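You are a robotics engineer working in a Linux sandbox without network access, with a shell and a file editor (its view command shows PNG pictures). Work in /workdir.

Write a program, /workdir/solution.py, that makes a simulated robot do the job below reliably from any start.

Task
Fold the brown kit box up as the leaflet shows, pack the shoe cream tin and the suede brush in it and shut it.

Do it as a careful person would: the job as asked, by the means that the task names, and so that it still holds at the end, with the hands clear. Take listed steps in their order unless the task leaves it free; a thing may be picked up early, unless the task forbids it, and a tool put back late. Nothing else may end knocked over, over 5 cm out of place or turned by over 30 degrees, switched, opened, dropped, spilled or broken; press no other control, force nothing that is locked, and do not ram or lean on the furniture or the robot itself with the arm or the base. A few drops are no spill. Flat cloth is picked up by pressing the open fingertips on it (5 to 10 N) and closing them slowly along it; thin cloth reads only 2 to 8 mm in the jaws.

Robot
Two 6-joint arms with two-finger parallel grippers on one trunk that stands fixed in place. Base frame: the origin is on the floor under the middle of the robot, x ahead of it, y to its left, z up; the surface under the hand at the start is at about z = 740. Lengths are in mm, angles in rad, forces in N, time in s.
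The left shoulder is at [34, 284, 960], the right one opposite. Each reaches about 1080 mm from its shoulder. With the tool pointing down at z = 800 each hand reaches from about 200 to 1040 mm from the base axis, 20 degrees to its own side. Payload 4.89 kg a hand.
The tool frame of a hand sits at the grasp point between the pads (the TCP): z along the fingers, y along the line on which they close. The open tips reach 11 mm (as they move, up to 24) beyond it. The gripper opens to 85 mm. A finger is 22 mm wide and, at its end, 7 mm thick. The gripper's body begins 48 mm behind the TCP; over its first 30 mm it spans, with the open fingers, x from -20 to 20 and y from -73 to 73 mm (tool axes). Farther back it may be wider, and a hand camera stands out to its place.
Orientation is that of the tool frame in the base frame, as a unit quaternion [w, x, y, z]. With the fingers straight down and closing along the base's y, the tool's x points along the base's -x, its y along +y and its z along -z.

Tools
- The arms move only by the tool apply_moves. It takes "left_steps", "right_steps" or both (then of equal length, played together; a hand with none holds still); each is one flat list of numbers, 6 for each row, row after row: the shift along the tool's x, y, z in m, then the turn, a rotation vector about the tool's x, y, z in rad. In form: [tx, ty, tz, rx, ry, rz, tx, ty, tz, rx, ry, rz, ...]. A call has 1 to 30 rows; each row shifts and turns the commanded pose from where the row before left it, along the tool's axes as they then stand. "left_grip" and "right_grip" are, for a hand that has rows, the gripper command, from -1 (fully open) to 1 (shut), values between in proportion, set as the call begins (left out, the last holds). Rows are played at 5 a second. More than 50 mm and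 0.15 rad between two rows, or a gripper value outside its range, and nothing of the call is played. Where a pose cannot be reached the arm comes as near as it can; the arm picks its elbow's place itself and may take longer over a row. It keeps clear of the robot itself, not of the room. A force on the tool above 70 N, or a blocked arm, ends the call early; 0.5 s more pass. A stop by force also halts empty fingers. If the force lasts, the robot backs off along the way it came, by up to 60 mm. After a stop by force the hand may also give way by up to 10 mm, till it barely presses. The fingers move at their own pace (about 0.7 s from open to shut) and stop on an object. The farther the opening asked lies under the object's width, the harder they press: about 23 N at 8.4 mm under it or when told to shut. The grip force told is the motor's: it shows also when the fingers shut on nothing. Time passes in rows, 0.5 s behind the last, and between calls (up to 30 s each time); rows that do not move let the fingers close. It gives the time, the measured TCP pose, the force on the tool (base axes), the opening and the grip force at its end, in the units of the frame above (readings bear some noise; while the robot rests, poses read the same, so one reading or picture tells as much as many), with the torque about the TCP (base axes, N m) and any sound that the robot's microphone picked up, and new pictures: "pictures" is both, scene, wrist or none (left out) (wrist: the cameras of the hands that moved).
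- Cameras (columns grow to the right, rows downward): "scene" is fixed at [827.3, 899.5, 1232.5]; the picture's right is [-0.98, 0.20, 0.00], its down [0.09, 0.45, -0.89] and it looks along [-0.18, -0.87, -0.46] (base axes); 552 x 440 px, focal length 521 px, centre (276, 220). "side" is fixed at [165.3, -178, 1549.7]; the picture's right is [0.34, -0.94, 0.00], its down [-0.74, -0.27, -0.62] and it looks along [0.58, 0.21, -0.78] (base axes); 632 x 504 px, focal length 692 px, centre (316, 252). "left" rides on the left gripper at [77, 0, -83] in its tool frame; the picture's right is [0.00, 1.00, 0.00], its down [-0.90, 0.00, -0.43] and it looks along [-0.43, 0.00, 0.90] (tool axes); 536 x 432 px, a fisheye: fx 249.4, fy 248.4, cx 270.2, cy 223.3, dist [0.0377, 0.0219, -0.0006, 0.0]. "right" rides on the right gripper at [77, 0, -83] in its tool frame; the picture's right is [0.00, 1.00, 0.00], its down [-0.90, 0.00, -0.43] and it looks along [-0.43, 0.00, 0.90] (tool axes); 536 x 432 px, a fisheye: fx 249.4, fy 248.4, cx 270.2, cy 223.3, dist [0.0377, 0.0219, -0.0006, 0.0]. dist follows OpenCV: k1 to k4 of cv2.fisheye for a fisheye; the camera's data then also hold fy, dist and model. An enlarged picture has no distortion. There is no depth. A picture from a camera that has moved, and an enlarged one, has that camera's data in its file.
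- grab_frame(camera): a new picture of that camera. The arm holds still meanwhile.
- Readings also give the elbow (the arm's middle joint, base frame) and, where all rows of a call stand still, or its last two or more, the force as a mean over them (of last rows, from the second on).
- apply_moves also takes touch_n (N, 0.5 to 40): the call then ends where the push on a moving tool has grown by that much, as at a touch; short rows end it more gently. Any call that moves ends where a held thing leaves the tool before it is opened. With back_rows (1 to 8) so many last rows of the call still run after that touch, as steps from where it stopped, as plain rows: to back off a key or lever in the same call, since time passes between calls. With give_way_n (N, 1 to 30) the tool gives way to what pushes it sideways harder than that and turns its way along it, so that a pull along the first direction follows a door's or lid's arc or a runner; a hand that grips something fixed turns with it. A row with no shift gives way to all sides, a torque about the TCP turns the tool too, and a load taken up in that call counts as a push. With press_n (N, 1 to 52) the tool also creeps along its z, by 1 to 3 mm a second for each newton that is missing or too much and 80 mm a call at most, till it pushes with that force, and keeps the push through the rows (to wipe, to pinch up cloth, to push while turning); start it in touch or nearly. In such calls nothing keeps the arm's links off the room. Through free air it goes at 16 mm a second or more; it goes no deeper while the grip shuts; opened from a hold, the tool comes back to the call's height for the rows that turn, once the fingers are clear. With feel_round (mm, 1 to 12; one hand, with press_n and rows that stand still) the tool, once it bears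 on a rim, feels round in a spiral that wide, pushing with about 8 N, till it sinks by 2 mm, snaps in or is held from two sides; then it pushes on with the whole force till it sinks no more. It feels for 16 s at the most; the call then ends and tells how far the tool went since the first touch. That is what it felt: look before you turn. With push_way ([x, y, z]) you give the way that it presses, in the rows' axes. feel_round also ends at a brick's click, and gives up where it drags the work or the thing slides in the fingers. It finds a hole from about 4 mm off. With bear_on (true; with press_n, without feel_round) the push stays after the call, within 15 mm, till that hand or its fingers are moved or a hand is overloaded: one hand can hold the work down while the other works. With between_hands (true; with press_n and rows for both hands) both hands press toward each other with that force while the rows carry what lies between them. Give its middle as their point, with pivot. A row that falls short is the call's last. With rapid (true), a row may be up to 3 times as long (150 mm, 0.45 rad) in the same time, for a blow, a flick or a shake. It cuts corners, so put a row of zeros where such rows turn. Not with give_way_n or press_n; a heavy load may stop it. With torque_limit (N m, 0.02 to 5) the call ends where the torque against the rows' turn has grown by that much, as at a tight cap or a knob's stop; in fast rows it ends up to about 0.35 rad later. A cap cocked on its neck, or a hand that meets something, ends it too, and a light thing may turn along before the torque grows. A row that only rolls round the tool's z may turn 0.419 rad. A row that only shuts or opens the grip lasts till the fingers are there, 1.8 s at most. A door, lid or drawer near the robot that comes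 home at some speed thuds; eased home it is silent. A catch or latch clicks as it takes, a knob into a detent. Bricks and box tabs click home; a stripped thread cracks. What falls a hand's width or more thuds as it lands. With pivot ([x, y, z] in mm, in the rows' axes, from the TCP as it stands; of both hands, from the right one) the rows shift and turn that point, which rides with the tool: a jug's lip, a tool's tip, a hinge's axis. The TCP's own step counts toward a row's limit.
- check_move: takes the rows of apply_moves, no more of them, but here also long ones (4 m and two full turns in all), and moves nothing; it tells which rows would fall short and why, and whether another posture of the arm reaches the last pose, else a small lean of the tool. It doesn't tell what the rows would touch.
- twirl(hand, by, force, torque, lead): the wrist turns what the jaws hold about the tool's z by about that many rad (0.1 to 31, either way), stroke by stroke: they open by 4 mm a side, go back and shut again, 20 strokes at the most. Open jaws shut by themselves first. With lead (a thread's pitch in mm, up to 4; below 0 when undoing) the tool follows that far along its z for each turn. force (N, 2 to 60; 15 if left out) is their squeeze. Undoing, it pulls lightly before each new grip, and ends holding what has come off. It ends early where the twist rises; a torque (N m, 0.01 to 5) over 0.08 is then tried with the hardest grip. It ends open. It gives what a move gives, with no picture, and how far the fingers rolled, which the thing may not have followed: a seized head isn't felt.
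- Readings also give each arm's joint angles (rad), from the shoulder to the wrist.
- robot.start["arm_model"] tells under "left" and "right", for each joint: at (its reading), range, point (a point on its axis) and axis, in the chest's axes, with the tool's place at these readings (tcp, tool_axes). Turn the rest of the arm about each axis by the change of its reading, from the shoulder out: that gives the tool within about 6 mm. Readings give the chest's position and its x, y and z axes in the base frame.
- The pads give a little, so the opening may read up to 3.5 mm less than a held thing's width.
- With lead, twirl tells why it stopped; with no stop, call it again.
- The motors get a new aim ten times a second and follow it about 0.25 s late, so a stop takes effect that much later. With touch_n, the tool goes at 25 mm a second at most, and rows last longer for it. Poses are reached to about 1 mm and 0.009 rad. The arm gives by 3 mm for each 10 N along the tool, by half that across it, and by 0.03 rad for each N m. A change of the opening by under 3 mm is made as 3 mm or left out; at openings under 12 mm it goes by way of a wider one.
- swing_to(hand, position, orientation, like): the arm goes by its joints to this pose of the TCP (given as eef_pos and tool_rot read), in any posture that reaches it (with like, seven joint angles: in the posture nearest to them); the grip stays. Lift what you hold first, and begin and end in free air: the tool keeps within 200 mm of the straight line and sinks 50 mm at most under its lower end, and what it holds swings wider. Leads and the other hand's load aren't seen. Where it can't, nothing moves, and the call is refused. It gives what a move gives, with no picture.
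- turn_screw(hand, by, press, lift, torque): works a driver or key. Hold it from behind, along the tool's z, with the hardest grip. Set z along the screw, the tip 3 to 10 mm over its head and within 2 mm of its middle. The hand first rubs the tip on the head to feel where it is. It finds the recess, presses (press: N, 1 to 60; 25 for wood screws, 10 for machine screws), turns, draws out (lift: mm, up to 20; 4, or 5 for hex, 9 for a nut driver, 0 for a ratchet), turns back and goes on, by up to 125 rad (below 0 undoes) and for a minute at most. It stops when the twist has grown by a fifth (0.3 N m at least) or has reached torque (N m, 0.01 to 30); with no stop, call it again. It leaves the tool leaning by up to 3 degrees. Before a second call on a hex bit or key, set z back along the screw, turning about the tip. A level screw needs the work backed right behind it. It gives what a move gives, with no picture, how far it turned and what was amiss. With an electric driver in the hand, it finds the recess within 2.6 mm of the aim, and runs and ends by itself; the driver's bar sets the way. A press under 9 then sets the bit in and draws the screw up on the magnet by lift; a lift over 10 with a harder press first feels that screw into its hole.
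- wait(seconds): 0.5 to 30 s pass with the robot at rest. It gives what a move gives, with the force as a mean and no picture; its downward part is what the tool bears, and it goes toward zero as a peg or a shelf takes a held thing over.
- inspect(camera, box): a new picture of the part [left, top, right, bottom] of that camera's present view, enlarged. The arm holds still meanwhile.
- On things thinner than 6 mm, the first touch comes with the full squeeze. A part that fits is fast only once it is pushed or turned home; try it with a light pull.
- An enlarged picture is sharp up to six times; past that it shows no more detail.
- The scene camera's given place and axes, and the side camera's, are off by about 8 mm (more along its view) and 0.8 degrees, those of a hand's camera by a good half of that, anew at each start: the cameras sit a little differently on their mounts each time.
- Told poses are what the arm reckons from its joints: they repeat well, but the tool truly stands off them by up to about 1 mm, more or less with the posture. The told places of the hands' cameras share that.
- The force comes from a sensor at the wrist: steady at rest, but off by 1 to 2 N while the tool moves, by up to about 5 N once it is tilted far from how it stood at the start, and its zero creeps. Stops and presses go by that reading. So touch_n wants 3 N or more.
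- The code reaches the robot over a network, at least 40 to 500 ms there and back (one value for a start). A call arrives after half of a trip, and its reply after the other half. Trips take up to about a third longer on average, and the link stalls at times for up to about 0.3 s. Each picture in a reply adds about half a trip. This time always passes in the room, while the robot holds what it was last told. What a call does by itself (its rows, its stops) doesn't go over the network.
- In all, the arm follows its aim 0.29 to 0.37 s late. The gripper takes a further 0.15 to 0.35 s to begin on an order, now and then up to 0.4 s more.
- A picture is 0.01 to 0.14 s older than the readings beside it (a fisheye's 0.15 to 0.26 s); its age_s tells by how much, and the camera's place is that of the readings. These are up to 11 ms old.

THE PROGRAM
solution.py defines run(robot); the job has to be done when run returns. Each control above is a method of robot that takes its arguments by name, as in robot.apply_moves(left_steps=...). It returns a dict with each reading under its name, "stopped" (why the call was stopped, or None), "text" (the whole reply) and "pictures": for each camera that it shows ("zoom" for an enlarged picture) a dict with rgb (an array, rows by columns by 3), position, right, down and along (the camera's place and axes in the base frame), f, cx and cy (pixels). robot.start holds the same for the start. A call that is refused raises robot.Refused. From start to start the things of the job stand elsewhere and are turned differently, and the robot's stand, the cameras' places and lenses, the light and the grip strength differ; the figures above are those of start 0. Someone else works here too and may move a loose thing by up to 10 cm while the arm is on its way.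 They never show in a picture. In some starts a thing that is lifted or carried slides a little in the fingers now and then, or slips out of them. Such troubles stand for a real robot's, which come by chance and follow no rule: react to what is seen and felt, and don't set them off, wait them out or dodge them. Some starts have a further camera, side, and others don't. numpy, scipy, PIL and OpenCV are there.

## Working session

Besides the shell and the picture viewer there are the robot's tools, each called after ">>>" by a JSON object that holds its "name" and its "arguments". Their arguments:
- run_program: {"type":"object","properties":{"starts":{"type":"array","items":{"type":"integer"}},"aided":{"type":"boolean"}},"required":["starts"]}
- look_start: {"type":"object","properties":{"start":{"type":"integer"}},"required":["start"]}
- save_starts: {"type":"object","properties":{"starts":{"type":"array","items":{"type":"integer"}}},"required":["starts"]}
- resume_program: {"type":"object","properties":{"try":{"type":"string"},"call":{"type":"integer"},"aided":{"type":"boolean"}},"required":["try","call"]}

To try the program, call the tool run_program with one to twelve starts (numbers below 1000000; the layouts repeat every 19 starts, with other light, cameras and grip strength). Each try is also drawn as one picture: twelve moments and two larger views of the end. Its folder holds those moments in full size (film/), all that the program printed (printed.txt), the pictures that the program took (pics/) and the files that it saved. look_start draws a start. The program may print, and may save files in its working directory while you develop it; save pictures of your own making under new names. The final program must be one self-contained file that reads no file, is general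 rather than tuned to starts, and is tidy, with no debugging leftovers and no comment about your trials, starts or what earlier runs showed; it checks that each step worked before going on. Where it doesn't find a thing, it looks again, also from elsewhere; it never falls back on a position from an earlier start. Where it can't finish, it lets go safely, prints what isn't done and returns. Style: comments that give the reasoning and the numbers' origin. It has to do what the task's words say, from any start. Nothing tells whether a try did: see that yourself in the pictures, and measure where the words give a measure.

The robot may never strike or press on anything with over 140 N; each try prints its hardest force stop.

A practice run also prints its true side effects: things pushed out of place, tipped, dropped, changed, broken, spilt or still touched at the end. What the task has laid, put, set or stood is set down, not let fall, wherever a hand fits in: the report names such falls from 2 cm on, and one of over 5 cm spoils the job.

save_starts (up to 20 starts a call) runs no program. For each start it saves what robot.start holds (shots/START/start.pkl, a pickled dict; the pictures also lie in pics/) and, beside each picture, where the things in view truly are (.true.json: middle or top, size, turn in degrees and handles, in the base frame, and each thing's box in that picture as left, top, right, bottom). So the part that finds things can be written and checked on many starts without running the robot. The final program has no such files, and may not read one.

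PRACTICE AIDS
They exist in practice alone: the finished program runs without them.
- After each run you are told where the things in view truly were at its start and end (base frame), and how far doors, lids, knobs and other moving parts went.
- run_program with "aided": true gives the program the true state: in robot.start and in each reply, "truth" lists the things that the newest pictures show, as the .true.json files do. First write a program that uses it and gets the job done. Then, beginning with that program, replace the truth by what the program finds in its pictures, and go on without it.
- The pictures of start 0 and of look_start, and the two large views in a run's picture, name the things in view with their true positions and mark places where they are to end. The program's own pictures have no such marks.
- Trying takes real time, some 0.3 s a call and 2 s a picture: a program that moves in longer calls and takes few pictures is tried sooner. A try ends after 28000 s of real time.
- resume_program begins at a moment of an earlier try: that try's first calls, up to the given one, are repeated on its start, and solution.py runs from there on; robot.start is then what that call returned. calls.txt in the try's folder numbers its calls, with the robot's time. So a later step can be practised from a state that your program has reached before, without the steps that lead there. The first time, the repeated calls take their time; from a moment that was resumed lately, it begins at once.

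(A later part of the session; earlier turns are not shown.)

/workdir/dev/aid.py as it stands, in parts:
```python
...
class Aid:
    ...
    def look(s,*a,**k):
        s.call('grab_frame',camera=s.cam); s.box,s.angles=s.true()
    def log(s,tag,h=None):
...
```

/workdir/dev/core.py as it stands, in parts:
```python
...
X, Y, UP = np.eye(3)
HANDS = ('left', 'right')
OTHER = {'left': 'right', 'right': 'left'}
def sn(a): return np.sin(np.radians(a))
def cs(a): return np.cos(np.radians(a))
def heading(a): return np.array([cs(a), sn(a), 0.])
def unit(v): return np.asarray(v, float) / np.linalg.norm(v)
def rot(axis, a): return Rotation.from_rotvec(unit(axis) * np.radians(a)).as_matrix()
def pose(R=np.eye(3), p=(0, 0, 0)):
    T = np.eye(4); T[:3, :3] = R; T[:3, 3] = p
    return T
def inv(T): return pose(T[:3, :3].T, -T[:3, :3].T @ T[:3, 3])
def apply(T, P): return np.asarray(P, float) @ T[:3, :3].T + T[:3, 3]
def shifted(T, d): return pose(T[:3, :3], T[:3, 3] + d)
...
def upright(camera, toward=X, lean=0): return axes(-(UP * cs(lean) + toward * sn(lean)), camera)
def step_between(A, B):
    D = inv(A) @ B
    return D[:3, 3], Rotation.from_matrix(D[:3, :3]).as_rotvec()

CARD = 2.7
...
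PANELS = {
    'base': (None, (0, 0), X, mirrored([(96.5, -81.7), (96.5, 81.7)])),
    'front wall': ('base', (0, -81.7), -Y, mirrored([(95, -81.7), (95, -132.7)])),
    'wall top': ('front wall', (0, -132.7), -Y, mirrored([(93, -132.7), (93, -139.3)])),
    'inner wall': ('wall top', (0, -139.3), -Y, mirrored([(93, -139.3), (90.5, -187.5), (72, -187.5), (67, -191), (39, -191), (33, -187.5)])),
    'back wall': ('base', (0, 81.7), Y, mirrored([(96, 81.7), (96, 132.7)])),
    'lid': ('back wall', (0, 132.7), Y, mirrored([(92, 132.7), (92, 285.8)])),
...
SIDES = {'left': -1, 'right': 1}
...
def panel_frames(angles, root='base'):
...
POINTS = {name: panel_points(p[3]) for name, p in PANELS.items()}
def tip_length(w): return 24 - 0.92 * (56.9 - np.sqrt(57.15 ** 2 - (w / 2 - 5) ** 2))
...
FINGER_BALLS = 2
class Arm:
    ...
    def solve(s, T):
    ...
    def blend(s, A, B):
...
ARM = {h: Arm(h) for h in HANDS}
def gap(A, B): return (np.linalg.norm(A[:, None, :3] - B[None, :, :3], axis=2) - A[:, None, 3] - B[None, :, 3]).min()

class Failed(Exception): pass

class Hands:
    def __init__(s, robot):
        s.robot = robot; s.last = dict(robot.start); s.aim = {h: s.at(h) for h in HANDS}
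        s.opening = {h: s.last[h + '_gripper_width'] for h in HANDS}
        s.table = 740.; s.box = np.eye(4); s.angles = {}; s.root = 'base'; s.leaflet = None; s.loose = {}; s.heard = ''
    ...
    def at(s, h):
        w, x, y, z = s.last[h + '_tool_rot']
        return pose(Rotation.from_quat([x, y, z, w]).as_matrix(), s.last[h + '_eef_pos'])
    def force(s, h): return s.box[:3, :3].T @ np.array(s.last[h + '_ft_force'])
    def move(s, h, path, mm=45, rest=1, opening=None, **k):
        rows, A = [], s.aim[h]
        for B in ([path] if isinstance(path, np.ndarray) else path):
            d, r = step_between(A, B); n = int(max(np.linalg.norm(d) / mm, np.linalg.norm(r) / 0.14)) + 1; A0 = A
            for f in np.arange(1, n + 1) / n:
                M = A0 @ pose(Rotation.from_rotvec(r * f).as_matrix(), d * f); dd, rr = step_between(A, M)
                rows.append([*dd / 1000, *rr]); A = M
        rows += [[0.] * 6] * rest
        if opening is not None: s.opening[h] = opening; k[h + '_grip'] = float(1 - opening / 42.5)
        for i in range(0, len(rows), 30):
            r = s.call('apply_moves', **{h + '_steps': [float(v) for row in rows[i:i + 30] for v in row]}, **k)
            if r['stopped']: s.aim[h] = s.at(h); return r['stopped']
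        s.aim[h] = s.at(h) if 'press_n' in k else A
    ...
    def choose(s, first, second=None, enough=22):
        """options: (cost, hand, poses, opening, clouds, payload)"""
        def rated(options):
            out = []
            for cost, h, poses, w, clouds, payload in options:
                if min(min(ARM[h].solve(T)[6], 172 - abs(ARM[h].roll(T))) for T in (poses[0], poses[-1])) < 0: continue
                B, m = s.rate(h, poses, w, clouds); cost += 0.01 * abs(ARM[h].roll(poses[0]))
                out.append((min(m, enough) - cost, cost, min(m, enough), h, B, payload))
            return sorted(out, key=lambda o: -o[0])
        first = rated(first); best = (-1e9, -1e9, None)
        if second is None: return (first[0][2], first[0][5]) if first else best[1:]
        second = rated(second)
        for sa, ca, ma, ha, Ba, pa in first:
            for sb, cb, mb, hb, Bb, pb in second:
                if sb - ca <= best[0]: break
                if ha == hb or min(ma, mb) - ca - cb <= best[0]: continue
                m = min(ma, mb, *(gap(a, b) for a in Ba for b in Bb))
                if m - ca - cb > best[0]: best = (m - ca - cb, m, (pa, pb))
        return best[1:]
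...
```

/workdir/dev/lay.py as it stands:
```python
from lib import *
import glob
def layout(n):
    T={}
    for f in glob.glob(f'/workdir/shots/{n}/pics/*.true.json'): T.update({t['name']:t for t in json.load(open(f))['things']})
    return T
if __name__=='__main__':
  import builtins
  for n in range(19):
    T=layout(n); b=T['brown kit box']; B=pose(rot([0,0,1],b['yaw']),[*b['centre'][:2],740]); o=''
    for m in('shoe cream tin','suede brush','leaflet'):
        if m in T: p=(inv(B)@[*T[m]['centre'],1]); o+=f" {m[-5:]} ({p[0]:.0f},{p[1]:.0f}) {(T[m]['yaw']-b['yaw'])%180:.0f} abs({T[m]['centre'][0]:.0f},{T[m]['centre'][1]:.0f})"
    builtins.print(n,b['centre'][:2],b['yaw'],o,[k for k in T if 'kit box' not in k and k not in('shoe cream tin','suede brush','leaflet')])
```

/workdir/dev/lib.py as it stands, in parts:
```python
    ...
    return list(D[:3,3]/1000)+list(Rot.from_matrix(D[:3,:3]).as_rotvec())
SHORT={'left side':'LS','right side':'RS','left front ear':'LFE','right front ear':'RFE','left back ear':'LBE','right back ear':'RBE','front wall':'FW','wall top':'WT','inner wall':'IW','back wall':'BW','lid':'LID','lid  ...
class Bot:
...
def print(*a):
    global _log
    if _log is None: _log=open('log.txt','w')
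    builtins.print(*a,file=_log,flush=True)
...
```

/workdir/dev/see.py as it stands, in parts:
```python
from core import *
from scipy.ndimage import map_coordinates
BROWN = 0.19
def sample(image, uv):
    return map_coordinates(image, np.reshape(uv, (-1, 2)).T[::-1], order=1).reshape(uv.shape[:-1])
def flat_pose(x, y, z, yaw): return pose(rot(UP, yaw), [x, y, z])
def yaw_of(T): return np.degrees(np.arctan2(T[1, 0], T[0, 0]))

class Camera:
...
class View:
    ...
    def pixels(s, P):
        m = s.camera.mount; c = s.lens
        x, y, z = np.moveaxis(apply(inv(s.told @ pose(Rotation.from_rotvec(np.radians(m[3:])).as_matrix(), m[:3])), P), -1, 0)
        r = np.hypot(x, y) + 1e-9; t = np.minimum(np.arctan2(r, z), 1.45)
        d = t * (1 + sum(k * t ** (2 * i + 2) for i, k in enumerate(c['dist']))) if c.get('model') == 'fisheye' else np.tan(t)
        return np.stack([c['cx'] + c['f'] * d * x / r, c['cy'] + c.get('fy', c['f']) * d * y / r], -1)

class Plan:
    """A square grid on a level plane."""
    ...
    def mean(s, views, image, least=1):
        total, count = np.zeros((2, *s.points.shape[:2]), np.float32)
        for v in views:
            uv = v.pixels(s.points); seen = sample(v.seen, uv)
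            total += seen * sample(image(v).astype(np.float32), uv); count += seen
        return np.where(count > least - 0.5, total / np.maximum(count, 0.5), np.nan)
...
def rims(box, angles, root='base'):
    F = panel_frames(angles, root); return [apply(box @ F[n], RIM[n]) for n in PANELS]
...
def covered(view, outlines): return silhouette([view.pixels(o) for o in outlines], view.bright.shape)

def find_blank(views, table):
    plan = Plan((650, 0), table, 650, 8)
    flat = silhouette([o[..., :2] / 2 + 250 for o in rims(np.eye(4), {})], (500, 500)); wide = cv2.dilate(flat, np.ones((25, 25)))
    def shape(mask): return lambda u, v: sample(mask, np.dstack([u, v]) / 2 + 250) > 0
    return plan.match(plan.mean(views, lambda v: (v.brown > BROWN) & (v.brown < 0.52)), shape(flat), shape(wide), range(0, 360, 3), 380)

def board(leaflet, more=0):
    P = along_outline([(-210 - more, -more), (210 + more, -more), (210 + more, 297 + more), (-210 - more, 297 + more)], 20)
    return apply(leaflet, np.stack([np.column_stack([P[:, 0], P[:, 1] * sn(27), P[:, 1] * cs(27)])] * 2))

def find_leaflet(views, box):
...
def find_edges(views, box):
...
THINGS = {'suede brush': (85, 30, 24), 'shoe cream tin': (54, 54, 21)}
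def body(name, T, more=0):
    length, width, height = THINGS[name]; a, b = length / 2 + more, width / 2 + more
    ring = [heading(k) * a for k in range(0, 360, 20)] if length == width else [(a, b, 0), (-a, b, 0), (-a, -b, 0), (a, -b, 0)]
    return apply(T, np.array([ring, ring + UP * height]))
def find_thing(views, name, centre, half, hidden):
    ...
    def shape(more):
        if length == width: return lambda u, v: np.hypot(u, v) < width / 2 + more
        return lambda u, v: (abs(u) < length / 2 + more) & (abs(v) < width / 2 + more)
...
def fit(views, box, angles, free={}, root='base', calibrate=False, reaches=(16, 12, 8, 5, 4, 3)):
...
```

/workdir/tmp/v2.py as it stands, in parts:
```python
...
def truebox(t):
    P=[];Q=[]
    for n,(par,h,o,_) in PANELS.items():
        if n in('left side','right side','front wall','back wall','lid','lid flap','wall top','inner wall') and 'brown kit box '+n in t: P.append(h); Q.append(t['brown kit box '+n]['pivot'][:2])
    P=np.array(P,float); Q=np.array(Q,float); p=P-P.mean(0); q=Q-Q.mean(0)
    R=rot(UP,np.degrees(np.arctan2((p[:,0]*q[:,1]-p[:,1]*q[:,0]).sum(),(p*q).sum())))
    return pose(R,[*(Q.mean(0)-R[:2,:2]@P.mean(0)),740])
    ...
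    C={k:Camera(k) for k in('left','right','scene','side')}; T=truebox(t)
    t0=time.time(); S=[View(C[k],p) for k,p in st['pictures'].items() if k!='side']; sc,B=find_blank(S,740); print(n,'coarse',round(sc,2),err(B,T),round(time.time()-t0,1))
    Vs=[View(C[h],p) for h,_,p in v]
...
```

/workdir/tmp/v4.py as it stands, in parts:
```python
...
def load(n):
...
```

```bash
cd /workdir && mkdir -p dev/old && cp dev/*.py dev/old/ && python3 - <<'E'
s=open('dev/core.py').read()
open('dev/geo.py','w').write(s[:s.index('class Failed')])
s=open('dev/see.py').read().replace('from core import *','from geo import *')
s+='''
def evidence(view): return np.where(view.brown > BROWN, 1, -view.seen).astype(np.float32)
def search_box(views, box, angles, root):
    F = panel_frames(angles, root); P = np.vstack([apply(F[n], POINTS[n]) for n in PANELS])[::11]
    steps = np.arange(-140, 141, 10.); shifts = np.array([(x, y, 0) for x in steps for y in steps]); maps = [evidence(v) for v in views]; best = (-1e9, box)
    for turn in range(-60, 61, 5):
        T = box @ pose(rot(UP, turn)); Q = apply(T, P) + shifts[:, None]
        score = sum(sample(m, v.pixels(Q)).mean(1) for v, m in zip(views, maps))
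        if score.max() > best[0]: best = score.max(), shifted(T, shifts[score.argmax()])
    return best[1]
def search_angle(views, box, angles, root, name, choices):
    maps = [evidence(v) for v in views]
    def score(a):
        outlines = rims(box, {**angles, name: a}, root)
        return sum((covered(v, outlines) * m).sum() for v, m in zip(views, maps)) - 3 * abs(a - angles.get(name, 0))
    return max(choices, key=score)
'''
open('dev/see.py','w').write(s)
E
cat > dev/job.py <<'E'
from see import *

class Failed(Exception): pass
def finger(R, p, point=(0, 0, 24)): return pose(R, np.asarray(p, float) - R @ point)
def lowest(R): return np.array([11 * np.sign(round(-R[2, 0], 2)), 5.7 * np.sign(round(-R[2, 1], 2)), 24])
def rows_for(A, path, mm):
    rows = []
    for B in path:
        d, r = step_between(A, B); n = int(max(np.linalg.norm(d) / mm, np.linalg.norm(r) / 0.14)) + 1; A0 = A
        for f in np.arange(1, n + 1) / n:
            M = A0 @ pose(Rotation.from_rotvec(r * f).as_matrix(), d * f); shift, turn = step_between(A, M)
            rows.append([*shift / 1000, *turn]); A = M
    return rows

class Hands:
    def __init__(s, robot):
        s.robot = robot; s.last = dict(robot.start); s.aim = {h: s.at(h) for h in HANDS}; s.zero = {h: np.zeros(3) for h in HANDS}
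        s.opening = {h: s.last[h + '_gripper_width'] for h in HANDS}
        s.table = 740.; s.box = None; s.angles = {}; s.root = 'base'; s.leaflet = None; s.edges = []; s.things = {}; s.heard = ''
    def call(s, name, **k):
        r = getattr(s.robot, name)(**k); s.last.update(r)
        s.heard += ' '.join(l for l in r['text'].split('\n') if l.startswith('heard'))
        return r
    def at(s, h):
        w, x, y, z = s.last[h + '_tool_rot']
        return pose(Rotation.from_quat([x, y, z, w]).as_matrix(), s.last[h + '_eef_pos'])
    def here(s, h): return inv(s.box) @ s.at(h)
    def force(s, h): return s.box[:3, :3].T @ (np.array(s.last[h + '_ft_force']) - s.zero[h])
    def width(s, h): return s.last[h + '_gripper_width']
    def move(s, h, path, mm=45, rest=1, opening=None, **k):
        path = [path] if isinstance(path, np.ndarray) else path
        rows = rows_for(s.aim[h], path, mm) + [[0.] * 6] * rest
        if opening is not None: s.opening[h] = opening; k[h + '_grip'] = float(1 - opening / 42.5)
        for i in range(0, len(rows), 30):
            why = s.call('apply_moves', **{h + '_steps': [float(v) for row in rows[i:i + 30] for v in row]}, **k)['stopped']
            if why:
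                s.aim[h] = s.at(h)
                if 'touch_n' in k or 'held thing' in why: return why
                raise Failed(f'the {h} hand was {why}')
        s.aim[h] = s.at(h) if 'press_n' in k else path[-1]
    def go(s, h, path, **k): return s.move(h, [s.box @ T for T in ([path] if isinstance(path, np.ndarray) else path)], **k)
    def grip(s, h, opening): s.move(h, s.aim[h], rest=4, opening=opening)
    def settle(s, h): s.aim[h] = s.at(h); s.zero[h] = np.array(s.last[h + '_ft_force'])
    def rise(s, mm):
        n = int(mm / 40) + 1
        s.call('apply_moves', **{h + '_steps': [float(v) for v in [*s.at(h)[2, :3] * mm / n / 1000, 0, 0, 0] * n + [0] * 12] for h in HANDS})
        for h in HANDS: s.settle(h)

    def cloud(s, angles={}, without=(), root=None):
        F = panel_frames({**s.angles, **angles}, root or s.root)
        return cKDTree(np.vstack([apply(F[n], POINTS[n]) for n in PANELS if n not in without]))
    def off_leaflet(s, P):
        d = apply(inv(s.leaflet), P)
        out = np.stack([abs(d[..., 0]) - 220, d[..., 2] * sn(27) - d[..., 1] * cs(27), d[..., 2] - 265, d[..., 1] - 193], -1)
        return np.where(out.max(-1) > 0, np.linalg.norm(np.maximum(out, 0), axis=-1), out.max(-1))
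    def off_things(s, P):
        d = [np.full(P.shape[:-1], 999.)]
        for name, T in s.things.items():
            length, width, height = THINGS[name]; x, y, z = np.moveaxis(apply(inv(T), P), -1, 0)
            d.append(np.hypot(np.maximum(np.hypot(np.maximum(abs(x) - (length - width) / 2 - (3 if length > width else 0), 0), y) - width / 2, 0), np.maximum(z - height, 0)))
        return np.min(d, 0)
    def on_table(s, P): return np.min([np.full(P.shape[:-1], 999.)] + [d - P @ heading(a) for _, a, d in s.edges], 0)
    def room(s, h, T, w, cloud, fingers=False):
        B, joints = ARM[h].body(T, w); leaflet = card = 99; C = B if fingers else B[FINGER_BALLS:]; more = 0 if fingers else 12
        if s.leaflet is not None: leaflet = (s.off_leaflet(B[:, :3]) - B[:, 3]).min()
        if cloud is not None: card = (cloud.query(apply(inv(s.box), C[:, :3]))[0] - C[:, 3]).min() + more
        return B, [joints, leaflet, (s.off_things(B[:, :3]) - B[:, 3]).min() + more, card, (C[:, 2] - C[:, 3]).min() - s.table + more]
    def choose(s, first, second=None, enough=22):
        """options: (cost, hand, poses, opening, clouds, payload)"""
        def rated(options):
            out = []
            for cost, h, poses, w, clouds, payload in options:
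                poses = [s.box @ T for T in poses]; ends = [ARM[h].solve(T)[5:] for T in (poses[0], poses[-1])]
                if min(min(reach, 172 - abs(roll)) for roll, reach in ends) < 0: continue
                rolls = [ARM[h].roll(T) for T in poses]
                if len(rolls) > 1 and abs(np.diff(rolls)).max() > 180: continue
                clouds = clouds if isinstance(clouds, list) else [clouds]
                R = [s.room(h, poses[min(i, len(poses) - 1)], w, clouds[min(i, len(clouds) - 1)]) for i in range(max(len(poses), len(clouds)))]
                m = min(enough, *(min(m) for _, m in R)); cost += 0.01 * abs(rolls[0])
                out.append((m - cost, cost, m, h, [b for b, _ in R[:len(poses)]], payload))
            return sorted(out, key=lambda o: -o[0])
        first = rated(first); best = (-1e9, -99, None)
        if second is None: return (first[0][2], first[0][5]) if first else best[1:]
        second = rated(second) if first else []
        for sa, ca, ma, ha, Ba, pa in first:
            for sb, cb, mb, hb, Bb, pb in second:
                if sb - ca <= best[0]: break
                if ha == hb or min(ma, mb) - ca - cb <= best[0]: continue
                m = min(ma, mb, *(gap(a, b) for a in Ba for b in Bb))
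                if m - ca - cb > best[0]: best = (m - ca - cb, m, (pa, pb))
        return best[1:]
    def best(s, ways):
        found = (-99, None)
        for way in ways:
            found = max(found, s.choose(*way), key=lambda f: f[0])
            if found[0] > 15: break
        return found
    def plan(s, ways, what):
        margin, plan = s.best(ways)
        if margin < 0: raise Failed('no room for the hands at the ' + what)
        return plan
    def home(s, h): return pose(upright(X), [400, 400 * ARM[h].side, s.table + 330])
    def route(s, h, goal, w, other):
        A, cloud = s.at(h), s.cloud() if s.box is not None else None; other = ARM[OTHER[h]].body(other, s.opening[OTHER[h]])[0]
        def margin(T):
            B, m = s.room(h, T, w, cloud, True); return np.array(m + [gap(B, other)])
        ma, mg = margin(A), margin(goal)
        if mg[-1] < 0: return None
        def raised(T, z, back=0):
            return shifted(T, UP * max(0, s.table + z - T[2, 3]) + back * unit((ARM[h].shoulder - T[:3, 3]) * [1, 1, 0]))
        def need(T): return np.min([[2, 25, 15, 15, 15, 25]] + [m - 3 + 0.1 * np.linalg.norm(T[:3, 3] - E[:3, 3]) for m, E in ((ma, A), (mg, goal))], 0)
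        rng = np.random.default_rng(0)
        tries = [[raised(A, z, b), raised(goal, z, c)] for z in (110, 170, 240, 320) for b, c in ((0, 0), (0, 40), (40, 0), (40, 40))]
        tries += [[raised(A, z, b), s.home(h), raised(goal, z, b)] for z in (130, 220, 320) for b in (0, 40)]
        tries += [[shifted(T, rng.normal(0, 45, 3) + (UP * rng.uniform(0, 1) - T[:3, 2] * rng.uniform(0, 1)) * 130) for T in (A, goal)] for _ in range(60)]
        for via in tries:
            path = [T for a, b in zip([A] + via, via + [goal]) for T in ARM[h].blend(a, b)]
            if all((margin(T) >= need(T)).all() for T in path): return path
    def follow(s, h, path, opening):
        s.settle(h); s.move(h, path, rest=2, opening=opening); s.settle(h)
    def travel(s, goals, openings={}):
        """Takes one hand or both to their goals, in an order that leaves each a free way."""
        w = {h: max(s.opening[h], openings.get(h, 0)) for h in HANDS}
        for parked in (None, *HANDS):
            if parked:
                path = s.route(parked, s.home(parked), w[parked], s.at(OTHER[parked]))
                if path is None or list(goals) == [parked]: continue
                s.follow(parked, path, None)
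            for order in itertools.permutations(goals):
                paths, stands = [], {h: s.at(h) for h in HANDS}
                for h in order:
                    if None not in paths: paths.append(s.route(h, goals[h], w[h], stands[OTHER[h]])); stands[h] = goals[h]
                if None not in paths:
                    for h, path in zip(order, paths): s.follow(h, path, openings.get(h))
                    return
        raise Failed('no free way for the hands')

class Eyes(Hands):
    def __init__(s, robot):
        super().__init__(robot); s.cameras = {name: Camera(name) for name in (*HANDS, 'scene', 'side')}
    def grab(s, name): return View(s.cameras[name], s.call('grab_frame', camera=name)['pictures'][name])
    def overhead(s, h, point, roll, height=330):
        T = pose(upright(X), [*point[:2], s.table + height])
        for _ in range(4):
            T = T @ pose(rot(UP, roll - ARM[h].roll(T))); T[:2, 3] = point[:2] + T[:2, 0] * height / 4
            while ARM[h].solve(T)[6] < 30:
                away = (T[:3, 3] - ARM[h].shoulder) * [1, 1, 0]; T = shifted(T, unit(away) * 10 * np.sign(500 - np.linalg.norm(away)))
        return T
    def tour(s, point, rolls):
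        views = []
        for h in HANDS:
            for roll in rolls: s.travel({h: s.overhead(h, point, roll)}, {h: 85}); views.append(s.grab(h))
            s.travel({h: s.home(h)})
        return views
    def survey(s):
        s.rise(max(1, *(s.table + 330 - s.at(h)[2, 3] for h in HANDS)))
        s.travel({h: s.home(h) for h in HANDS})
        views = [s.grab(name) for name in ('scene', *HANDS)]
        for spot in ((600, 0), (750, 250), (600, -250), None):
            score, box = find_blank(views, s.table)
            if score > 0.6:
                views = s.tour(apply(box, [0, 40, 0]), (-110, 0, 110)) + [s.grab('scene')]
                box, _, good, *_ = fit(views, box, {}, calibrate=True)
                if good > 0.85: break
                for camera in s.cameras.values(): camera.mount = np.zeros(6)
            if spot is None: raise Failed('the flat box is not to be seen')
            views = s.tour(np.array(spot), (0,)) + [s.grab('scene')]
        for camera in s.cameras.values():
            greys = [v.grey for v in views if v.camera is camera]
            if greys: camera.grey = np.median(greys)
        s.box, s.table = box, box[2, 3]; s.edges = find_edges(views[:-1], box)
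        score, s.leaflet = find_leaflet(views, box)
        if score < 0.15: raise Failed('the leaflet is not to be seen')
        for name in THINGS: s.find(name, views[:-1], box[:3, 3], 550)
        s.feel_table(); s.box = fit(views, flat_pose(*box[:2, 3], s.table, yaw_of(box)), {}, calibrate=True, reaches=(6, 4, 3))[0]
    def feel_table(s):
        h, H = s.plan([(s.holders([(0, 0)], s.cloud(), (0,)),)], 'base')
        s.travel({h: s.box @ shifted(H, UP * 18)}, {h: 0})
        if not s.go(h, shifted(H, -UP * 15), mm=2, touch_n=4): raise Failed('the table is not where it was seen')
        s.table = s.at(h)[2, 3] - 24 - CARD; s.move(h, shifted(s.at(h), UP * 100), rest=2)
    def find(s, name, views, centre, half):
        hidden = rims(s.box, s.angles) + [board(s.leaflet)] + [body(n, T, 3) for n, T in s.things.items() if n != name]
        score, T = find_thing(views, name, [*centre[:2], s.table], half, hidden)
        if score > 0.6: s.things[name] = T
        return score > 0.6
    def look(s, *names, cameras=(*HANDS, 'scene')):
        """Fits the box, and the angles of the named panels, to new pictures."""
        free = {n: 15 if n in names else 3 for n, a in s.angles.items() if a > 0 or n in names}
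        for again in range(3):
            views = s.views = [s.grab(c) for c in cameras] if not again else s.tour(s.box[:3, 3], (70 * again - 100,)) + [s.grab('scene')]
            for lost in (False, True):
                box, angles = search_box(views, s.box, s.angles, s.root) if lost else s.box, dict(s.angles)
                if names: box = fit(views, box, angles, root=s.root, reaches=(16, 10, 6))[0]
                for name in names: angles[name] = search_angle(views, box, angles, s.root, name, range(0, 121, 4))
                box, angles, good, spread, _ = fit(views, box, angles, free, s.root)
                s.note('look', good, spread)
                if good > 0.6 and spread[:2].max() < 1.5:
                    s.box, s.angles = box, angles
                    return
            if s.root != 'base': break
        raise Failed('the box is not to be seen')
    def note(s, *a): pass

class Folder(Eyes):
    def holders(s, points, clouds, leans=(0, 15, 27, 38)):
        for h, p, lean in itertools.product(HANDS, points, leans):
            if s.on_table(apply(s.box, [*p, 0])) < 15: continue
            for toward, cam in itertools.product(range(0, 360, 45) if lean else [0], range(0, 360, 45)):
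                R = upright(heading(cam), heading(toward), lean); H = finger(R, [*p, CARD], lowest(R))
                yield lean * 0.2, h, [H], 0, clouds, (h, H)
    def approach(s, goals, openings):
        """Brings the hands to poses in the box's frame and makes sure that the box is still there."""
        before = s.box; s.travel({h: before @ T for h, T in goals.items()}, openings); s.look()
        if max(np.linalg.norm(((s.box - before) @ T)[:3, 3]) for T in goals.values()) > 10: raise Failed('the box has been moved')
    def bear(s, h, N):
        H = s.aim[h]; inward = unit((ARM[h].shoulder - H[:3, 3]) * [1, 1, 0])
        s.move(h, H, rest=4, press_n=N, bear_on=True, push_way=[float(v) for v in H[:3, :3].T @ unit(0.22 * inward - UP)])
    def hold(s, h, H, N, w, W):
        s.approach({h: shifted(H, UP * 25), w: W}, {h: 0, w: 0}); s.go(h, shifted(H, UP * 1.5)); s.bear(h, N)
    def hold_lid(s, h, H, N, w, W):
        a = s.angles['back wall']; p = apply(H, lowest(H[:3, :3]))
        def above(a): return shifted(H, apply(panel_frames({'back wall': a})['lid'], p) - p + UP * 1.5)
        s.approach({h: shifted(above(a), UP * 25), w: shifted(W, UP * 110)}, {h: 0, w: 0})
        s.go(h, [above(b) for b in np.linspace(a, 0, 6)], mm=10); s.bear(h, N); s.root = 'lid'; s.look(); s.go(w, W)
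    def pry(s, w, Q, out, L, passes):
        s.go(w, Q(L + 8, 4), rest=2); s.settle(w); s.go(w, Q(L + 8, -2), mm=3, rest=2)
        z = (s.here(w) - Q(L + 8, 0))[2, 3] + 0.2; r = L + 3
        for N, arc, extra in passes:
            s.go(w, [Q(r + 4, z), Q(r, z)], mm=3, rest=2)
            for _ in range(8):
                push = s.force(w) @ out
                if push > N - 1.5: break
                r -= np.clip((N - push) / 3.5, .7, 3); s.go(w, Q(r, z), rest=2)
            def on(a, e): return Q(r - L * (1 - cs(a)) + CARD / 2 * sn(a) - e, z + L * sn(a))
            s.go(w, [on(a, extra * min(1, a / 20)) for a in arc], mm=6, rest=2)
            s.go(w, [on(a, extra * min(1, a / 20) - 2) for a in np.linspace(arc[-1], arc[-1] * .3, 5)] + [Q(r + 10, L * sn(arc[-1] * .3))], mm=10)
            r += 3
        return z

    def crease_ways(s, name):
        parent, hinge, out, _ = PANELS[name]; along = np.cross(UP, out); L, top, back, spots = CREASES[name.split()[-1]]
        root = 'lid' if parent == 'lid' else 'base'; cloud = s.cloud(without=(name, parent, *(n for n in PANELS if PANELS[n][0] == name)), root=root)
        def workers(origin):
            for h, cam, lean in itertools.product(HANDS, (1, -1), (0, 12, -12, 25, -25)):
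                R = upright(cam * out, along, lean)
                def Q(r, z, R=R): return finger(R, origin + out * r + UP * z, (-11 * np.sign(R[:, 0] @ out), lowest(R)[1], 24))
                yield abs(lean) * 0.3, h, [Q(L + 8, 0), Q(L, 70), Q(*swung(L - 13, top))], 0, cloud, (h, Q)
        for spot in spots:
            origin = np.array([*hinge, 0.]) + along * spot
            yield workers(origin), s.holders([(origin - out * back)[:2]], cloud)
    def crease(s, name):
        (w, Q), (h, H) = s.plan(s.crease_ways(name), name); parent, _, out, _ = PANELS[name]; L, top, *_ = CREASES[name.split()[-1]]; rho = L - 13
        (s.hold_lid if parent == 'lid' else s.hold)(h, H, 35, w, Q(L + 8, 55))
        if s.angles.get(name, 0) < 6: z = s.pry(w, Q, out, L, [(14, (2, 10, 18, 25, 30), 2)])
        else: z = 0.5; s.go(w, Q(L + 8, z), mm=15)
        s.go(w, [Q(L + 6, z + .3), Q(L - 3, z + .3)] + [Q(L * cs(a) - e, L * sn(a) - d) for a, e, d in ((20, 4, 8), (30, 4, 9), (40, 3, 12))], mm=4)
        s.go(w, [Q(L * cs(55), L * sn(55) - 15), Q(L * cs(70), rho - 6)] + [Q(*swung(rho, a)) for a in np.linspace(90, top, 7)], mm=6, rest=4)
        s.go(w, [Q(*swung(rho, a)) for a in np.linspace(top, 60, 6)] + [Q(L * cs(55) + 4, z) for z in (swung(rho, 60)[1], 70)], mm=14)
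        s.angles[name] = 85; s.leave(name, *(['back wall'] if parent == 'lid' else []))
        return s.angles[name] > 70
    def leave(s, *names):
        s.rise(120); s.root = 'base'; s.look(*names)

    def ear_ways(s, side):
        sx = SIDES[side]; cloud = s.cloud({f'{side} {end} ear': 90 for end in ('front', 'back')})
        def workers():
            for h, cam in itertools.product(HANDS, (X, -X)):
                R = upright(cam)
                def Q(sy, a, z=10, R=R):
                    n = np.array([sx * cs(a), sy * sn(a), 0])
                    return finger(R, np.array([sx * (99.5 - 38 * sn(a)), sy * (78.2 + 38 * cs(a)), z]) + n * (CARD / 2 + abs(n) @ [11, 5.7, 0]))
                yield 0, h, [Q(sy, a) for sy in (-1, 1) for a in (-32, 90, 160)] + [finger(R, (sx * 130, 0, 35))], 0, None, (h, Q, R)
        yield workers(), s.holders([(-sx * 50, 0)], cloud)
    def ears(s, side):
        (w, Q, R), (h, H) = s.plan(s.ear_ways(side), side + ' ears'); sx = SIDES[side]; felt = []
        s.hold(h, H, 25, w, Q(-1, -32, 75))
        for sy, end in ((-1, 'front'), (1, 'back')):
            s.go(w, [Q(sy, -32, 75), Q(sy, -32)])
            s.go(w, [Q(sy, a) for a in np.linspace(-10, 160, 14)], mm=12, rest=3); felt.append(-sx * s.force(w)[0])
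            s.go(w, [Q(sy, a) for a in np.linspace(160, 65, 6)] + [Q(sy, 65, 75)], mm=20); s.angles[f'{side} {end} ear'] = 89
        s.go(w, [finger(R, (sx * 130, 0, z)) for z in (75, 35)]); s.go(w, finger(R, (sx * 105.5, 0, 35)), mm=6, rest=3)
        s.go(w, [finger(R, (sx * 125, 0, z)) for z in (35, 75)], mm=20)
        s.leave(side + ' side')
        return min(felt) > 2

    def pinches(s, sx, ys, cloud):
        for h, y, cam, lean in itertools.product(HANDS, ys, (Y, -Y), (0, 14, 26)):
            R = rot(Y, -1.5 * sx) @ upright(cam, Y * np.sign(y), lean)
            H = finger(R, (sx * 96.5, y - np.sign(y) * lean * 0.3, 4), (lowest(R)[0] if lean else 0, 0, 24))
            yield lean * 0.2, h, [H], 45, cloud, (h, H)
    def front_ways(s):
        cloud = s.cloud(without=('base', 'left side', 'right side', 'left back ear', 'right back ear'))
        def workers(sx):
            for h, cam, turn in itertools.product(HANDS, (90, -90), (90, -90)):
                def Q(r, z, x=sx * 16, w=0, R=upright(heading(cam))): return finger(R, (x, -81.7 - r, z), (11 * np.sign(R[1, 0]), 0, tip_length(w)))
                def K(y, z, w=50, f=1, cam=cam, turn=turn):
                    inner = np.sign(upright(heading(cam + turn))[1, 1]); x = inner * upright(heading(cam))[0, 1] * 25 - sx * 10
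                    return finger(upright(heading(cam + turn * f)), (x, y, z), (0, inner * w / 2, tip_length(w)))
                yield 0, h, [Q(113, 0), Q(-45, 55, -sx * 10, 50), K(-43, 55, f=0.5), K(-40, 55), K(-50, 17)], 50, None, (h, Q, K, sx)
        for sx in (-1, 1): yield workers(sx), s.pinches(sx, (30,), cloud)
    def front(s):
        (w, Q, K, sx), (h, H) = s.plan(s.front_ways(), 'front wall'); L = 105.8
        s.approach({h: shifted(H, UP * 70), w: Q(L + 8, 55)}, {h: 45, w: 0})
        s.go(h, H); s.grip(h, 0); s.bear(h, 35); s.angles['left side' if sx < 0 else 'right side'] = 91; s.look()
        s.pry(w, Q, -Y, L, ((12, (2, 10, 16, 21), 3), (9, (2, 10, 20, 30, 40, 50, 55), 3)))
        def P(r, z): return Q(r, z, -sx * 10, 50)
        s.go(w, P(L + 8, 22), rest=3, opening=50)
        s.go(w, [P(L * cs(a) + CARD / 2, L * sn(a) - 10) for a in (25, 40, 55, 70, 85)], mm=10)
        for a in range(0, 91, 15): s.go(w, P(CARD / 2 * cs(a) - 45 * sn(a), 55.35 - a / 30 + 42 * cs(a) + CARD / 2 * sn(a)), mm=8)
        s.go(w, [K(-48 + 8 * f, 53.7, f=f) for f in np.linspace(0, 1, 7)])
        for opening, y, z in ((50, -40, 42), (44, -41, 36), (38, -46, 28), (30, -54, 20), (20, -64, 12), (0, -78.4, 10)):
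            if s.go(w, K(y, z, opening), mm=5, rest=3, opening=opening): s.go(w, K(y, z, opening), mm=5, rest=3)
        for push in range(2, 13, 2):
            if s.width(w) < 12: break
            s.go(w, K(-78.4 - push, 10, 0), rest=3)
        s.go(w, K(-78.4 + 12, 14, 24), rest=3, opening=24); s.go(w, K(-78.4 + 12, 70, 24), mm=20)
        s.heard = ''; s.go(w, K(-74, 62, 0), rest=4, opening=0); s.settle(w)
        for z in (53, 50, 46, 43): s.go(w, K(-74, z, 0), mm=3, rest=2)
        s.go(w, K(-74, 75, 0), mm=10)
        s.aim[h] = s.at(h); s.move(h, shifted(s.aim[h], UP * 3), rest=3, opening=30)
        s.angles.update({n: 90 for n in PANELS if 'lid' not in n and n not in ('base', 'back wall')}); s.leave('front wall')
        return 'click' in s.heard and s.angles['front wall'] > 80

    def rock_ways(s):
        clouds = [s.cloud({'back wall': a}, root='lid') for a in (0, 45, 70, 88)]
        def workers():
            for h, cam in itertools.product(HANDS, (Y, -Y)):
                def Q(a, press, R=upright(cam)):
                    L = 164.75 - press; return finger(R, (0, 81.7 - L * cs(a) + 20 * sn(a), CARD / 2 + L * sn(a) + 20 * cs(a)), (11 * np.sign(R[1, 0]), 0, 24))
                yield 0, h, [Q(a, -8) for a in (0, 45, 70, 88)], 0, clouds, (h, Q)
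        yield workers(), s.holders([(0, 120)], clouds)
    def rock_up(s):
        (w, Q), (h, H) = s.plan(s.rock_ways(), 'back wall')
        s.hold(h, H, 30, w, shifted(Q(0, -10), UP * 45)); s.go(w, Q(0, -10)); s.go(w, Q(0, 3), mm=4, rest=2)
        for a0, a1 in ((0, 30), (30, 50), (50, 70), (70, 88)): s.go(w, [Q(a, 3) for a in np.linspace(a0, a1, 5)[1:]], mm=15, rest=2)
        s.go(w, [Q(a, 3) for a in np.linspace(88, 42, 8)], mm=15, rest=2); s.go(w, [Q(42, -10), Q(42, -60)], mm=8)
        s.angles['back wall'] = 30; s.leave('back wall')
        return s.angles['back wall'] > 15

    def shut_ways(s):
        stations = (s.angles.get('back wall', 30) - 6, 60, 90, 120, 156, 166)
        def workers():
            for h, cam, lean in itertools.product(HANDS, range(0, 360, 30), (0, 12)):
                def Q(a, R=upright(heading(cam), Y, lean)):
                    F = panel_frames({'back wall': min(a, 90), 'lid': max(a - 90, 0)})['lid']
                    return finger(R, (apply(F, [0, 287, 0]) - UP * 20 if a < 90 else apply(F, [0, 267 - 0.25 * (a - 90), 0])) + Y * 11)
                yield lean * .2 + 4 * abs(cs(cam)), h, [Q(a) for a in stations], 0, None, (h, Q)
        def holders():
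            for h, cam, lean in itertools.product(HANDS, (Y, -Y), (20, 26, 32)):
                def G(y, z, R=upright(cam, -Y, lean)): return finger(R, (0, y, z), (11 * np.sign(R[1, 0]), 0, 24))
                yield lean * .3, h, [G(-75, 57), G(-66, 78)], 0, None, (h, G, lean)
        yield workers(), holders()
    def shut(s):
        (w, Q), (h, G, lean) = s.plan(s.shut_ways(), 'lid'); a0 = s.angles['back wall']
        s.hold(h, G(-75, 53.5 + 8 * np.tan(np.radians(lean))), 25, w, shifted(Q(a0 - 6), Y * 12))
        for a1 in (90, 120, 145, 156): s.go(w, [Q(a) for a in np.linspace(a0, a1, 8)], mm=15, rest=2); a0 = a1
        s.aim[h] = s.at(h); s.go(h, [G(-77, 62), G(-82, 80), G(-70, 86), G(-64, 86)], mm=8)
        for a, y, z in ((160, -66, 80), (163, -67, 74), (167, -68, 70)): s.go(w, Q(a), rest=0); s.go(h, G(y, z))
        s.go(h, [G(-85, 72), G(-150, 110)], mm=15)
        for a in (171, 175, 178, 180, 181.5):
            s.go(w, Q(a), mm=6, rest=2)
            if s.force(w)[2] > 10 and a < 176: break
        s.go(w, Q(172), mm=6); s.angles.update({'back wall': 90, 'lid': 90}); s.leave('lid')
        return s.angles['back wall'] + s.angles['lid'] > 174

CREASES = {'side': (51.2, 150, 148, (0, 35, -35)), 'wing': (43, 166, 112, (0, 30)), 'flap': (43.2, 166, 96, (0, 35, -35))}
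def swung(rho, a): return rho * cs(a) + CARD / 2 * sn(a), CARD / 2 + rho * sn(a) - CARD / 2 * cs(a)
E
cat > tmp/lays.py <<'E'
import sys,pickle; sys.path.insert(0,'/workdir/dev'); sys.path.insert(0,'/workdir/tmp')
from job import *
from v2 import truebox
import lay
out={}
for n in range(19):
    t=lay.layout(n); st=pickle.load(open(f'shots/{n}/start.pkl','rb')); B=truebox(t)
    C={k:Camera(k) for k in st['pictures']}; Vs=[View(C[k],p) for k,p in st['pictures'].items()]
    b=fit(Vs,B,{},calibrate=True)[0]; sc,L=find_leaflet(Vs,b); l=t.get('leaflet')
    print(n,round(sc,2),apply(L,[0,96.5,0]).round(),yaw_of(L).round(),l and (l['centre'],l['yaw']),flush=True)
    if l: L=flat_pose(*l['centre'][:2],740,l['yaw'])@pose(p=[0,-96.5,0])
    a=180 if n==18 else 135; best=[]
    plan=Plan(B[:3,3],740,450,4); w=plan.mean(Vs,lambda v:v.brown); w[w>.13]=np.nan; sl=np.nan_to_num(np.dstack(np.gradient(np.clip(w,0,.04))[::-1])).reshape(-1,2); P=plan.points.reshape(-1,3)-B[:3,3]; d=P@heading(a)
    pr=np.convolve(np.bincount((d[d>0]/4).astype(int),sl[d>0]@heading(a)[:2]),[-.5,-.5,0,1,1,0,-.5,-.5],'same'); print('   edge',4*pr.argmax(),pr.max().round(1))
    out[n]=dict(box=B,leaflet=L,edges=[(1,a,4*pr.argmax()+heading(a)@B[:3,3])],things={k:flat_pose(*t[k]['centre'][:2],740,t[k]['yaw']) for k in THINGS})
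pickle.dump(out,open('tmp/lays.pkl','wb'))
E
sed -i 's/^from core import/from geo import/' dev/aid.py; python3 tmp/lays.py | paste - -
```

```text
0 -39.0 [('shoe ', [-76.0, -288.0], -124), ('suede', [50.0, -350.0], -130), ('leafl', [278.0, -128.0], -99)]	1 -59.0 [('shoe ', [38.0, -284.0], -112), ('suede', [146.0, -251.0], -125), ('leafl', [312.0, 25.0], -84)]
2 -42.0 [('shoe ', [-11.0, -251.0], -111), ('suede', [147.0, -200.0], -77), ('leafl', [375.0, -71.0], -107)]	3 -69.0 [('shoe ', [89.0, -263.0], -30), ('suede', [220.0, -240.0], -155), ('leafl', [338.0, 163.0], -65)]
4 -41.0 [('shoe ', [-56.0, -246.0], -77), ('suede', [22.0, -311.0], 108)]	5 -28.0 [('shoe ', [-116.0, -249.0], -116), ('suede', [59.0, -281.0], -51)]
6 -55.0 [('shoe ', [-30.0, -254.0], -92), ('suede', [92.0, -308.0], -6), ('leafl', [313.0, 53.0], -83)]	7 -58.0 [('shoe ', [52.0, -254.0], -76), ('suede', [152.0, -257.0], -10)]
8 -12.0 [('shoe ', [-223.0, -193.0], -120), ('suede', [-135.0, -224.0], 80), ('leafl', [222.0, -182.0], -122)]	9 -47.0 [('shoe ', [-77.0, -360.0], -74), ('suede', [169.0, -321.0], 46), ('leafl', [322.0, -11.0], -95)]
10 -13.0 [('shoe ', [-165.0, -212.0], -144), ('suede', [-85.0, -312.0], 48)]	11 -75.0 [('shoe ', [78.0, -254.0], -69), ('suede', [201.0, -179.0], 69), ('leafl', [310.0, 159.0], -73)]
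12 -55.0 [('shoe ', [-13.0, -303.0], -76), ('suede', [83.0, -265.0], -135), ('leafl', [308.0, 5.0], -95)]	13 -62.0 [('shoe ', [79.0, -252.0], -83), ('suede', [228.0, -116.0], 7)]
14 -53.0 [('shoe ', [-14.0, -305.0], -73), ('suede', [135.0, -238.0], 162), ('leafl', [314.0, -17.0], -95)]	15 -53.0 [('shoe ', [-90.0, -290.0], -89), ('suede', [42.0, -263.0], 140), ('leafl', [259.0, 81.0], -85)]
16 -51.0 [('shoe ', [-67.0, -256.0], -108), ('suede', [36.0, -230.0], -13)]	17 -40.0 [('shoe ', [-97.0, -276.0], -110), ('suede', [3.0, -257.0], 164), ('leafl', [302.0, -27.0], -86)]
18 31.0 [('shoe ', [-142.0, -236.0], -94), ('suede', [-23.0, -318.0], -93), ('leafl', [344.0, -85.0], -124)]	('brown kit box back wall', 'centre') 19 [ -0.  107.2   0. ] [0.5 0.4 0. ]
('brown kit box back wall', 'pivot') 19 [-0.1 81.7  0. ] [0.4 0.4 0. ]	('brown kit box back wall', 'so') 19 [90.  0.] [0. 0.]
('brown kit box front wall', 'centre') 16 [-1.000e-01 -1.071e+02  0.000e+00] [0.4 0.4 0. ]	('brown kit box front wall', 'pivot') 16 [ -0.2 -81.7   0. ] [0.5 0.3 0. ]
('brown kit box front wall', 'so') 16 [90.  0.] [0. 0.]	('brown kit box inner wall', 'centre') 15 [  -0.  -164.5    0. ] [0.6 0.4 0. ]
('brown kit box inner wall', 'h') 15 [  -0.  -181.8    0. ] [0.6 0.4 0. ]	('brown kit box inner wall', 'pivot') 15 [ 1.000e-01 -1.393e+02  0.000e+00] [0.6 0.5 0. ]
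('brown kit box inner wall', 'so') 15 [90.  0.] [0. 0.]	('brown kit box left back ear', 'centre') 18 [-122.1  106.7    0. ] [0.5 0.6 0. ]
('brown kit box left back ear', 'h') 18 [-111.8  128.6    0. ] [0.6 0.6 0. ]	('brown kit box left back ear', 'pivot') 18 [-122.7   78.2    0. ] [0.5 0.5 0. ]
('brown kit box left back ear', 'so') 18 [90.  0.] [0. 0.]	('brown kit box left front ear', 'centre') 15 [-122.1 -107.6    0. ] [0.5 0.4 0. ]
('brown kit box left front ear', 'h') 15 [-112.  -130.2    0. ] [0.7 0.5 0. ]	('brown kit box left front ear', 'pivot') 15 [-122.8  -78.2    0. ] [0.5 0.5 0. ]
('brown kit box left front ear', 'so') 15 [90.  0.] [0. 0.]	('brown kit box left lid wing', 'centre') 18 [-111.7  212.6    0. ] [0.7 0.3 0. ]
('brown kit box left lid wing', 'h') 18 [-127.1  224.5    0. ] [0.7 0.6 0. ]	('brown kit box left lid wing', 'pivot') 18 [-92.  209.3   0. ] [0.8 0.4 0. ]
('brown kit box left lid wing', 'so') 18 [90.  0.] [0. 0.]	('brown kit box left side', 'centre') 19 [-1.224e+02 -1.000e-01  0.000e+00] [0.4 0.4 0. ]
('brown kit box left side', 'pivot') 19 [-96.6   0.    0. ] [0.4 0.5 0. ]	('brown kit box left side', 'so') 19 [90.  0.] [0. 0.]
('brown kit box lid', 'centre') 15 [-1.000e-01  2.093e+02  0.000e+00] [0.7 0.5 0. ]	('brown kit box lid', 'pivot') 15 [-1.000e-01  1.327e+02  0.000e+00] [0.7 0.4 0. ]
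('brown kit box lid', 'so') 15 [90.  0.] [0. 0.]	('brown kit box lid flap', 'centre') 9 [-3.000e-01  3.071e+02  0.000e+00] [1.1 0.4 0. ]
('brown kit box lid flap', 'h') 9 [-2.000e-01  3.206e+02  0.000e+00] [1.  0.4 0. ]	('brown kit box lid flap', 'pivot') 9 [-2.000e-01  2.858e+02  0.000e+00] [1.  0.4 0. ]
('brown kit box lid flap', 'so') 9 [90.  0.] [0. 0.]	('brown kit box right back ear', 'centre') 10 [122.  106.9   0. ] [0.4 0.5 0. ]
('brown kit box right back ear', 'h') 10 [117.7 128.8   0. ] [0.6 0.5 0. ]	('brown kit box right back ear', 'pivot') 10 [122.7  78.1   0. ] [0.4 0.6 0. ]
('brown kit box right back ear', 'so') 10 [90.  0.] [0. 0.]	('brown kit box right front ear', 'centre') 15 [ 122.1 -107.3    0. ] [0.5 0.6 0. ]
('brown kit box right front ear', 'h') 15 [ 117.8 -130.2    0. ] [0.6 0.5 0. ]	('brown kit box right front ear', 'pivot') 15 [122.5 -78.1   0. ] [0.4 0.6 0. ]
('brown kit box right front ear', 'so') 15 [90.  0.] [0. 0.]	('brown kit box right lid wing', 'centre') 9 [111.7 212.7   0. ] [0.8 0.5 0. ]
('brown kit box right lid wing', 'h') 9 [126.8 224.4   0. ] [0.9 0.4 0. ]	('brown kit box right lid wing', 'pivot') 9 [ 91.9 209.7   0. ] [0.8 0.4 0. ]
('brown kit box right lid wing', 'so') 9 [90.  0.] [0. 0.]	('brown kit box right side', 'centre') 14 [122.1   0.    0. ] [0.4 0.3 0. ]
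('brown kit box right side', 'pivot') 14 [96.4 -0.1  0. ] [0.3 0.4 0. ]	('brown kit box right side', 'so') 14 [90.  0.] [0. 0.]
('brown kit box wall top', 'centre') 17 [   0.  -136.2    0. ] [0.6 0.5 0. ]	('brown kit box wall top', 'pivot') 17 [ 1.000e-01 -1.327e+02  0.000e+00] [0.5 0.4 0. ]
('brown kit box wall top', 'so') 17 [90.  0.] [0. 0.]	Traceback (most recent call last):
  File "/workdir/tmp/lays.py", line 2, in <module>
    from job import *
  File "/workdir/dev/job.py", line 1, in <module>
    from see import *
  File "/workdir/dev/see.py", line 55, in <module>
    RIM = {n: np.array([[*p, z] for z in (0, CARD) for p in along_outline(P[3], 7)]).reshape(2, -1, 3) for n, P in PANELS.items()}
                                                                                                                   ^^^^^^
NameError: name 'PANELS' is not defined
```

```bash
cd /workdir && mkdir -p tmp/old && for f in tmp/*.py; do b=$(basename $f); case $b in v2.py|v5.py|lays.py|top.py) ;; *) mv $f tmp/old/;; esac; done; python3 tmp/lays.py 2>&1 | paste - - | cut -c1-150
```

```text
0 0.56 [ 887. -193.  742.] -138.0 ([879.0, -190.0, 873.0], -138.0)	   edge 216 5.7
1 0.32 [ 758. -129.  742.] -142.0 ([754.0, -131.0, 873.0], -143.0)	   edge 168 3.6
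2 0.55 [ 839. -264.  741.] -150.0 ([830.0, -258.0, 873.0], -149.0)	   edge 136 3.5
3 0.56 [ 907. -239.  742.] -134.0 ([902.0, -233.0, 873.0], -134.0)	   edge 176 4.3
4 0.29 [1012. -140.  741.] -144.0 None	   edge 180 6.8
5 0.49 [1043.   13.  740.] -138.0 None	   edge 152 4.3
6 0.43 [ 844. -148.  739.] -140.0 ([843.0, -138.0, 873.0], -138.0)	   edge 176 5.3
7 0.56 [ 952. -113.  739.] -132.0 None	   edge 176 6.6
8 0.37 [ 815. -255.  739.] -134.0 ([806.0, -257.0, 873.0], -134.0)	   edge 220 3.3
9 0.29 [861. -87. 740.] -142.0 ([868.0, -74.0, 873.0], -142.0)	   edge 192 7.2
10 0.34 [ 944. -129.  742.] -126.0 None	   edge 184 4.2
11 0.52 [ 861. -102.  738.] -148.0 ([862.0, -92.0, 873.0], -148.0)	   edge 172 5.3
12 0.48 [ 846. -145.  740.] -152.0 ([843.0, -141.0, 873.0], -150.0)	   edge 192 5.6
13 0.32 [1069.  -54.  739.] -120.0 None	   edge 144 4.9
14 0.25 [ 856. -279.  740.] -152.0 ([872.0, -255.0, 873.0], -148.0)	   edge 184 5.9
15 0.33 [ 840. -102.  740.] -138.0 ([842.0, -91.0, 873.0], -138.0)	   edge 244 5.2
16 0.62 [993. -19. 738.] -148.0 None	   edge 212 5.6
17 0.5 [ 826. -155.  741.] -126.0 ([822.0, -153.0, 873.0], -126.0)	   edge 188 3.7
18 0.52 [820. 259. 741.] -94.0 ([819.0, 258.0, 873.0], -93.0)	   edge 180 4.8
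```

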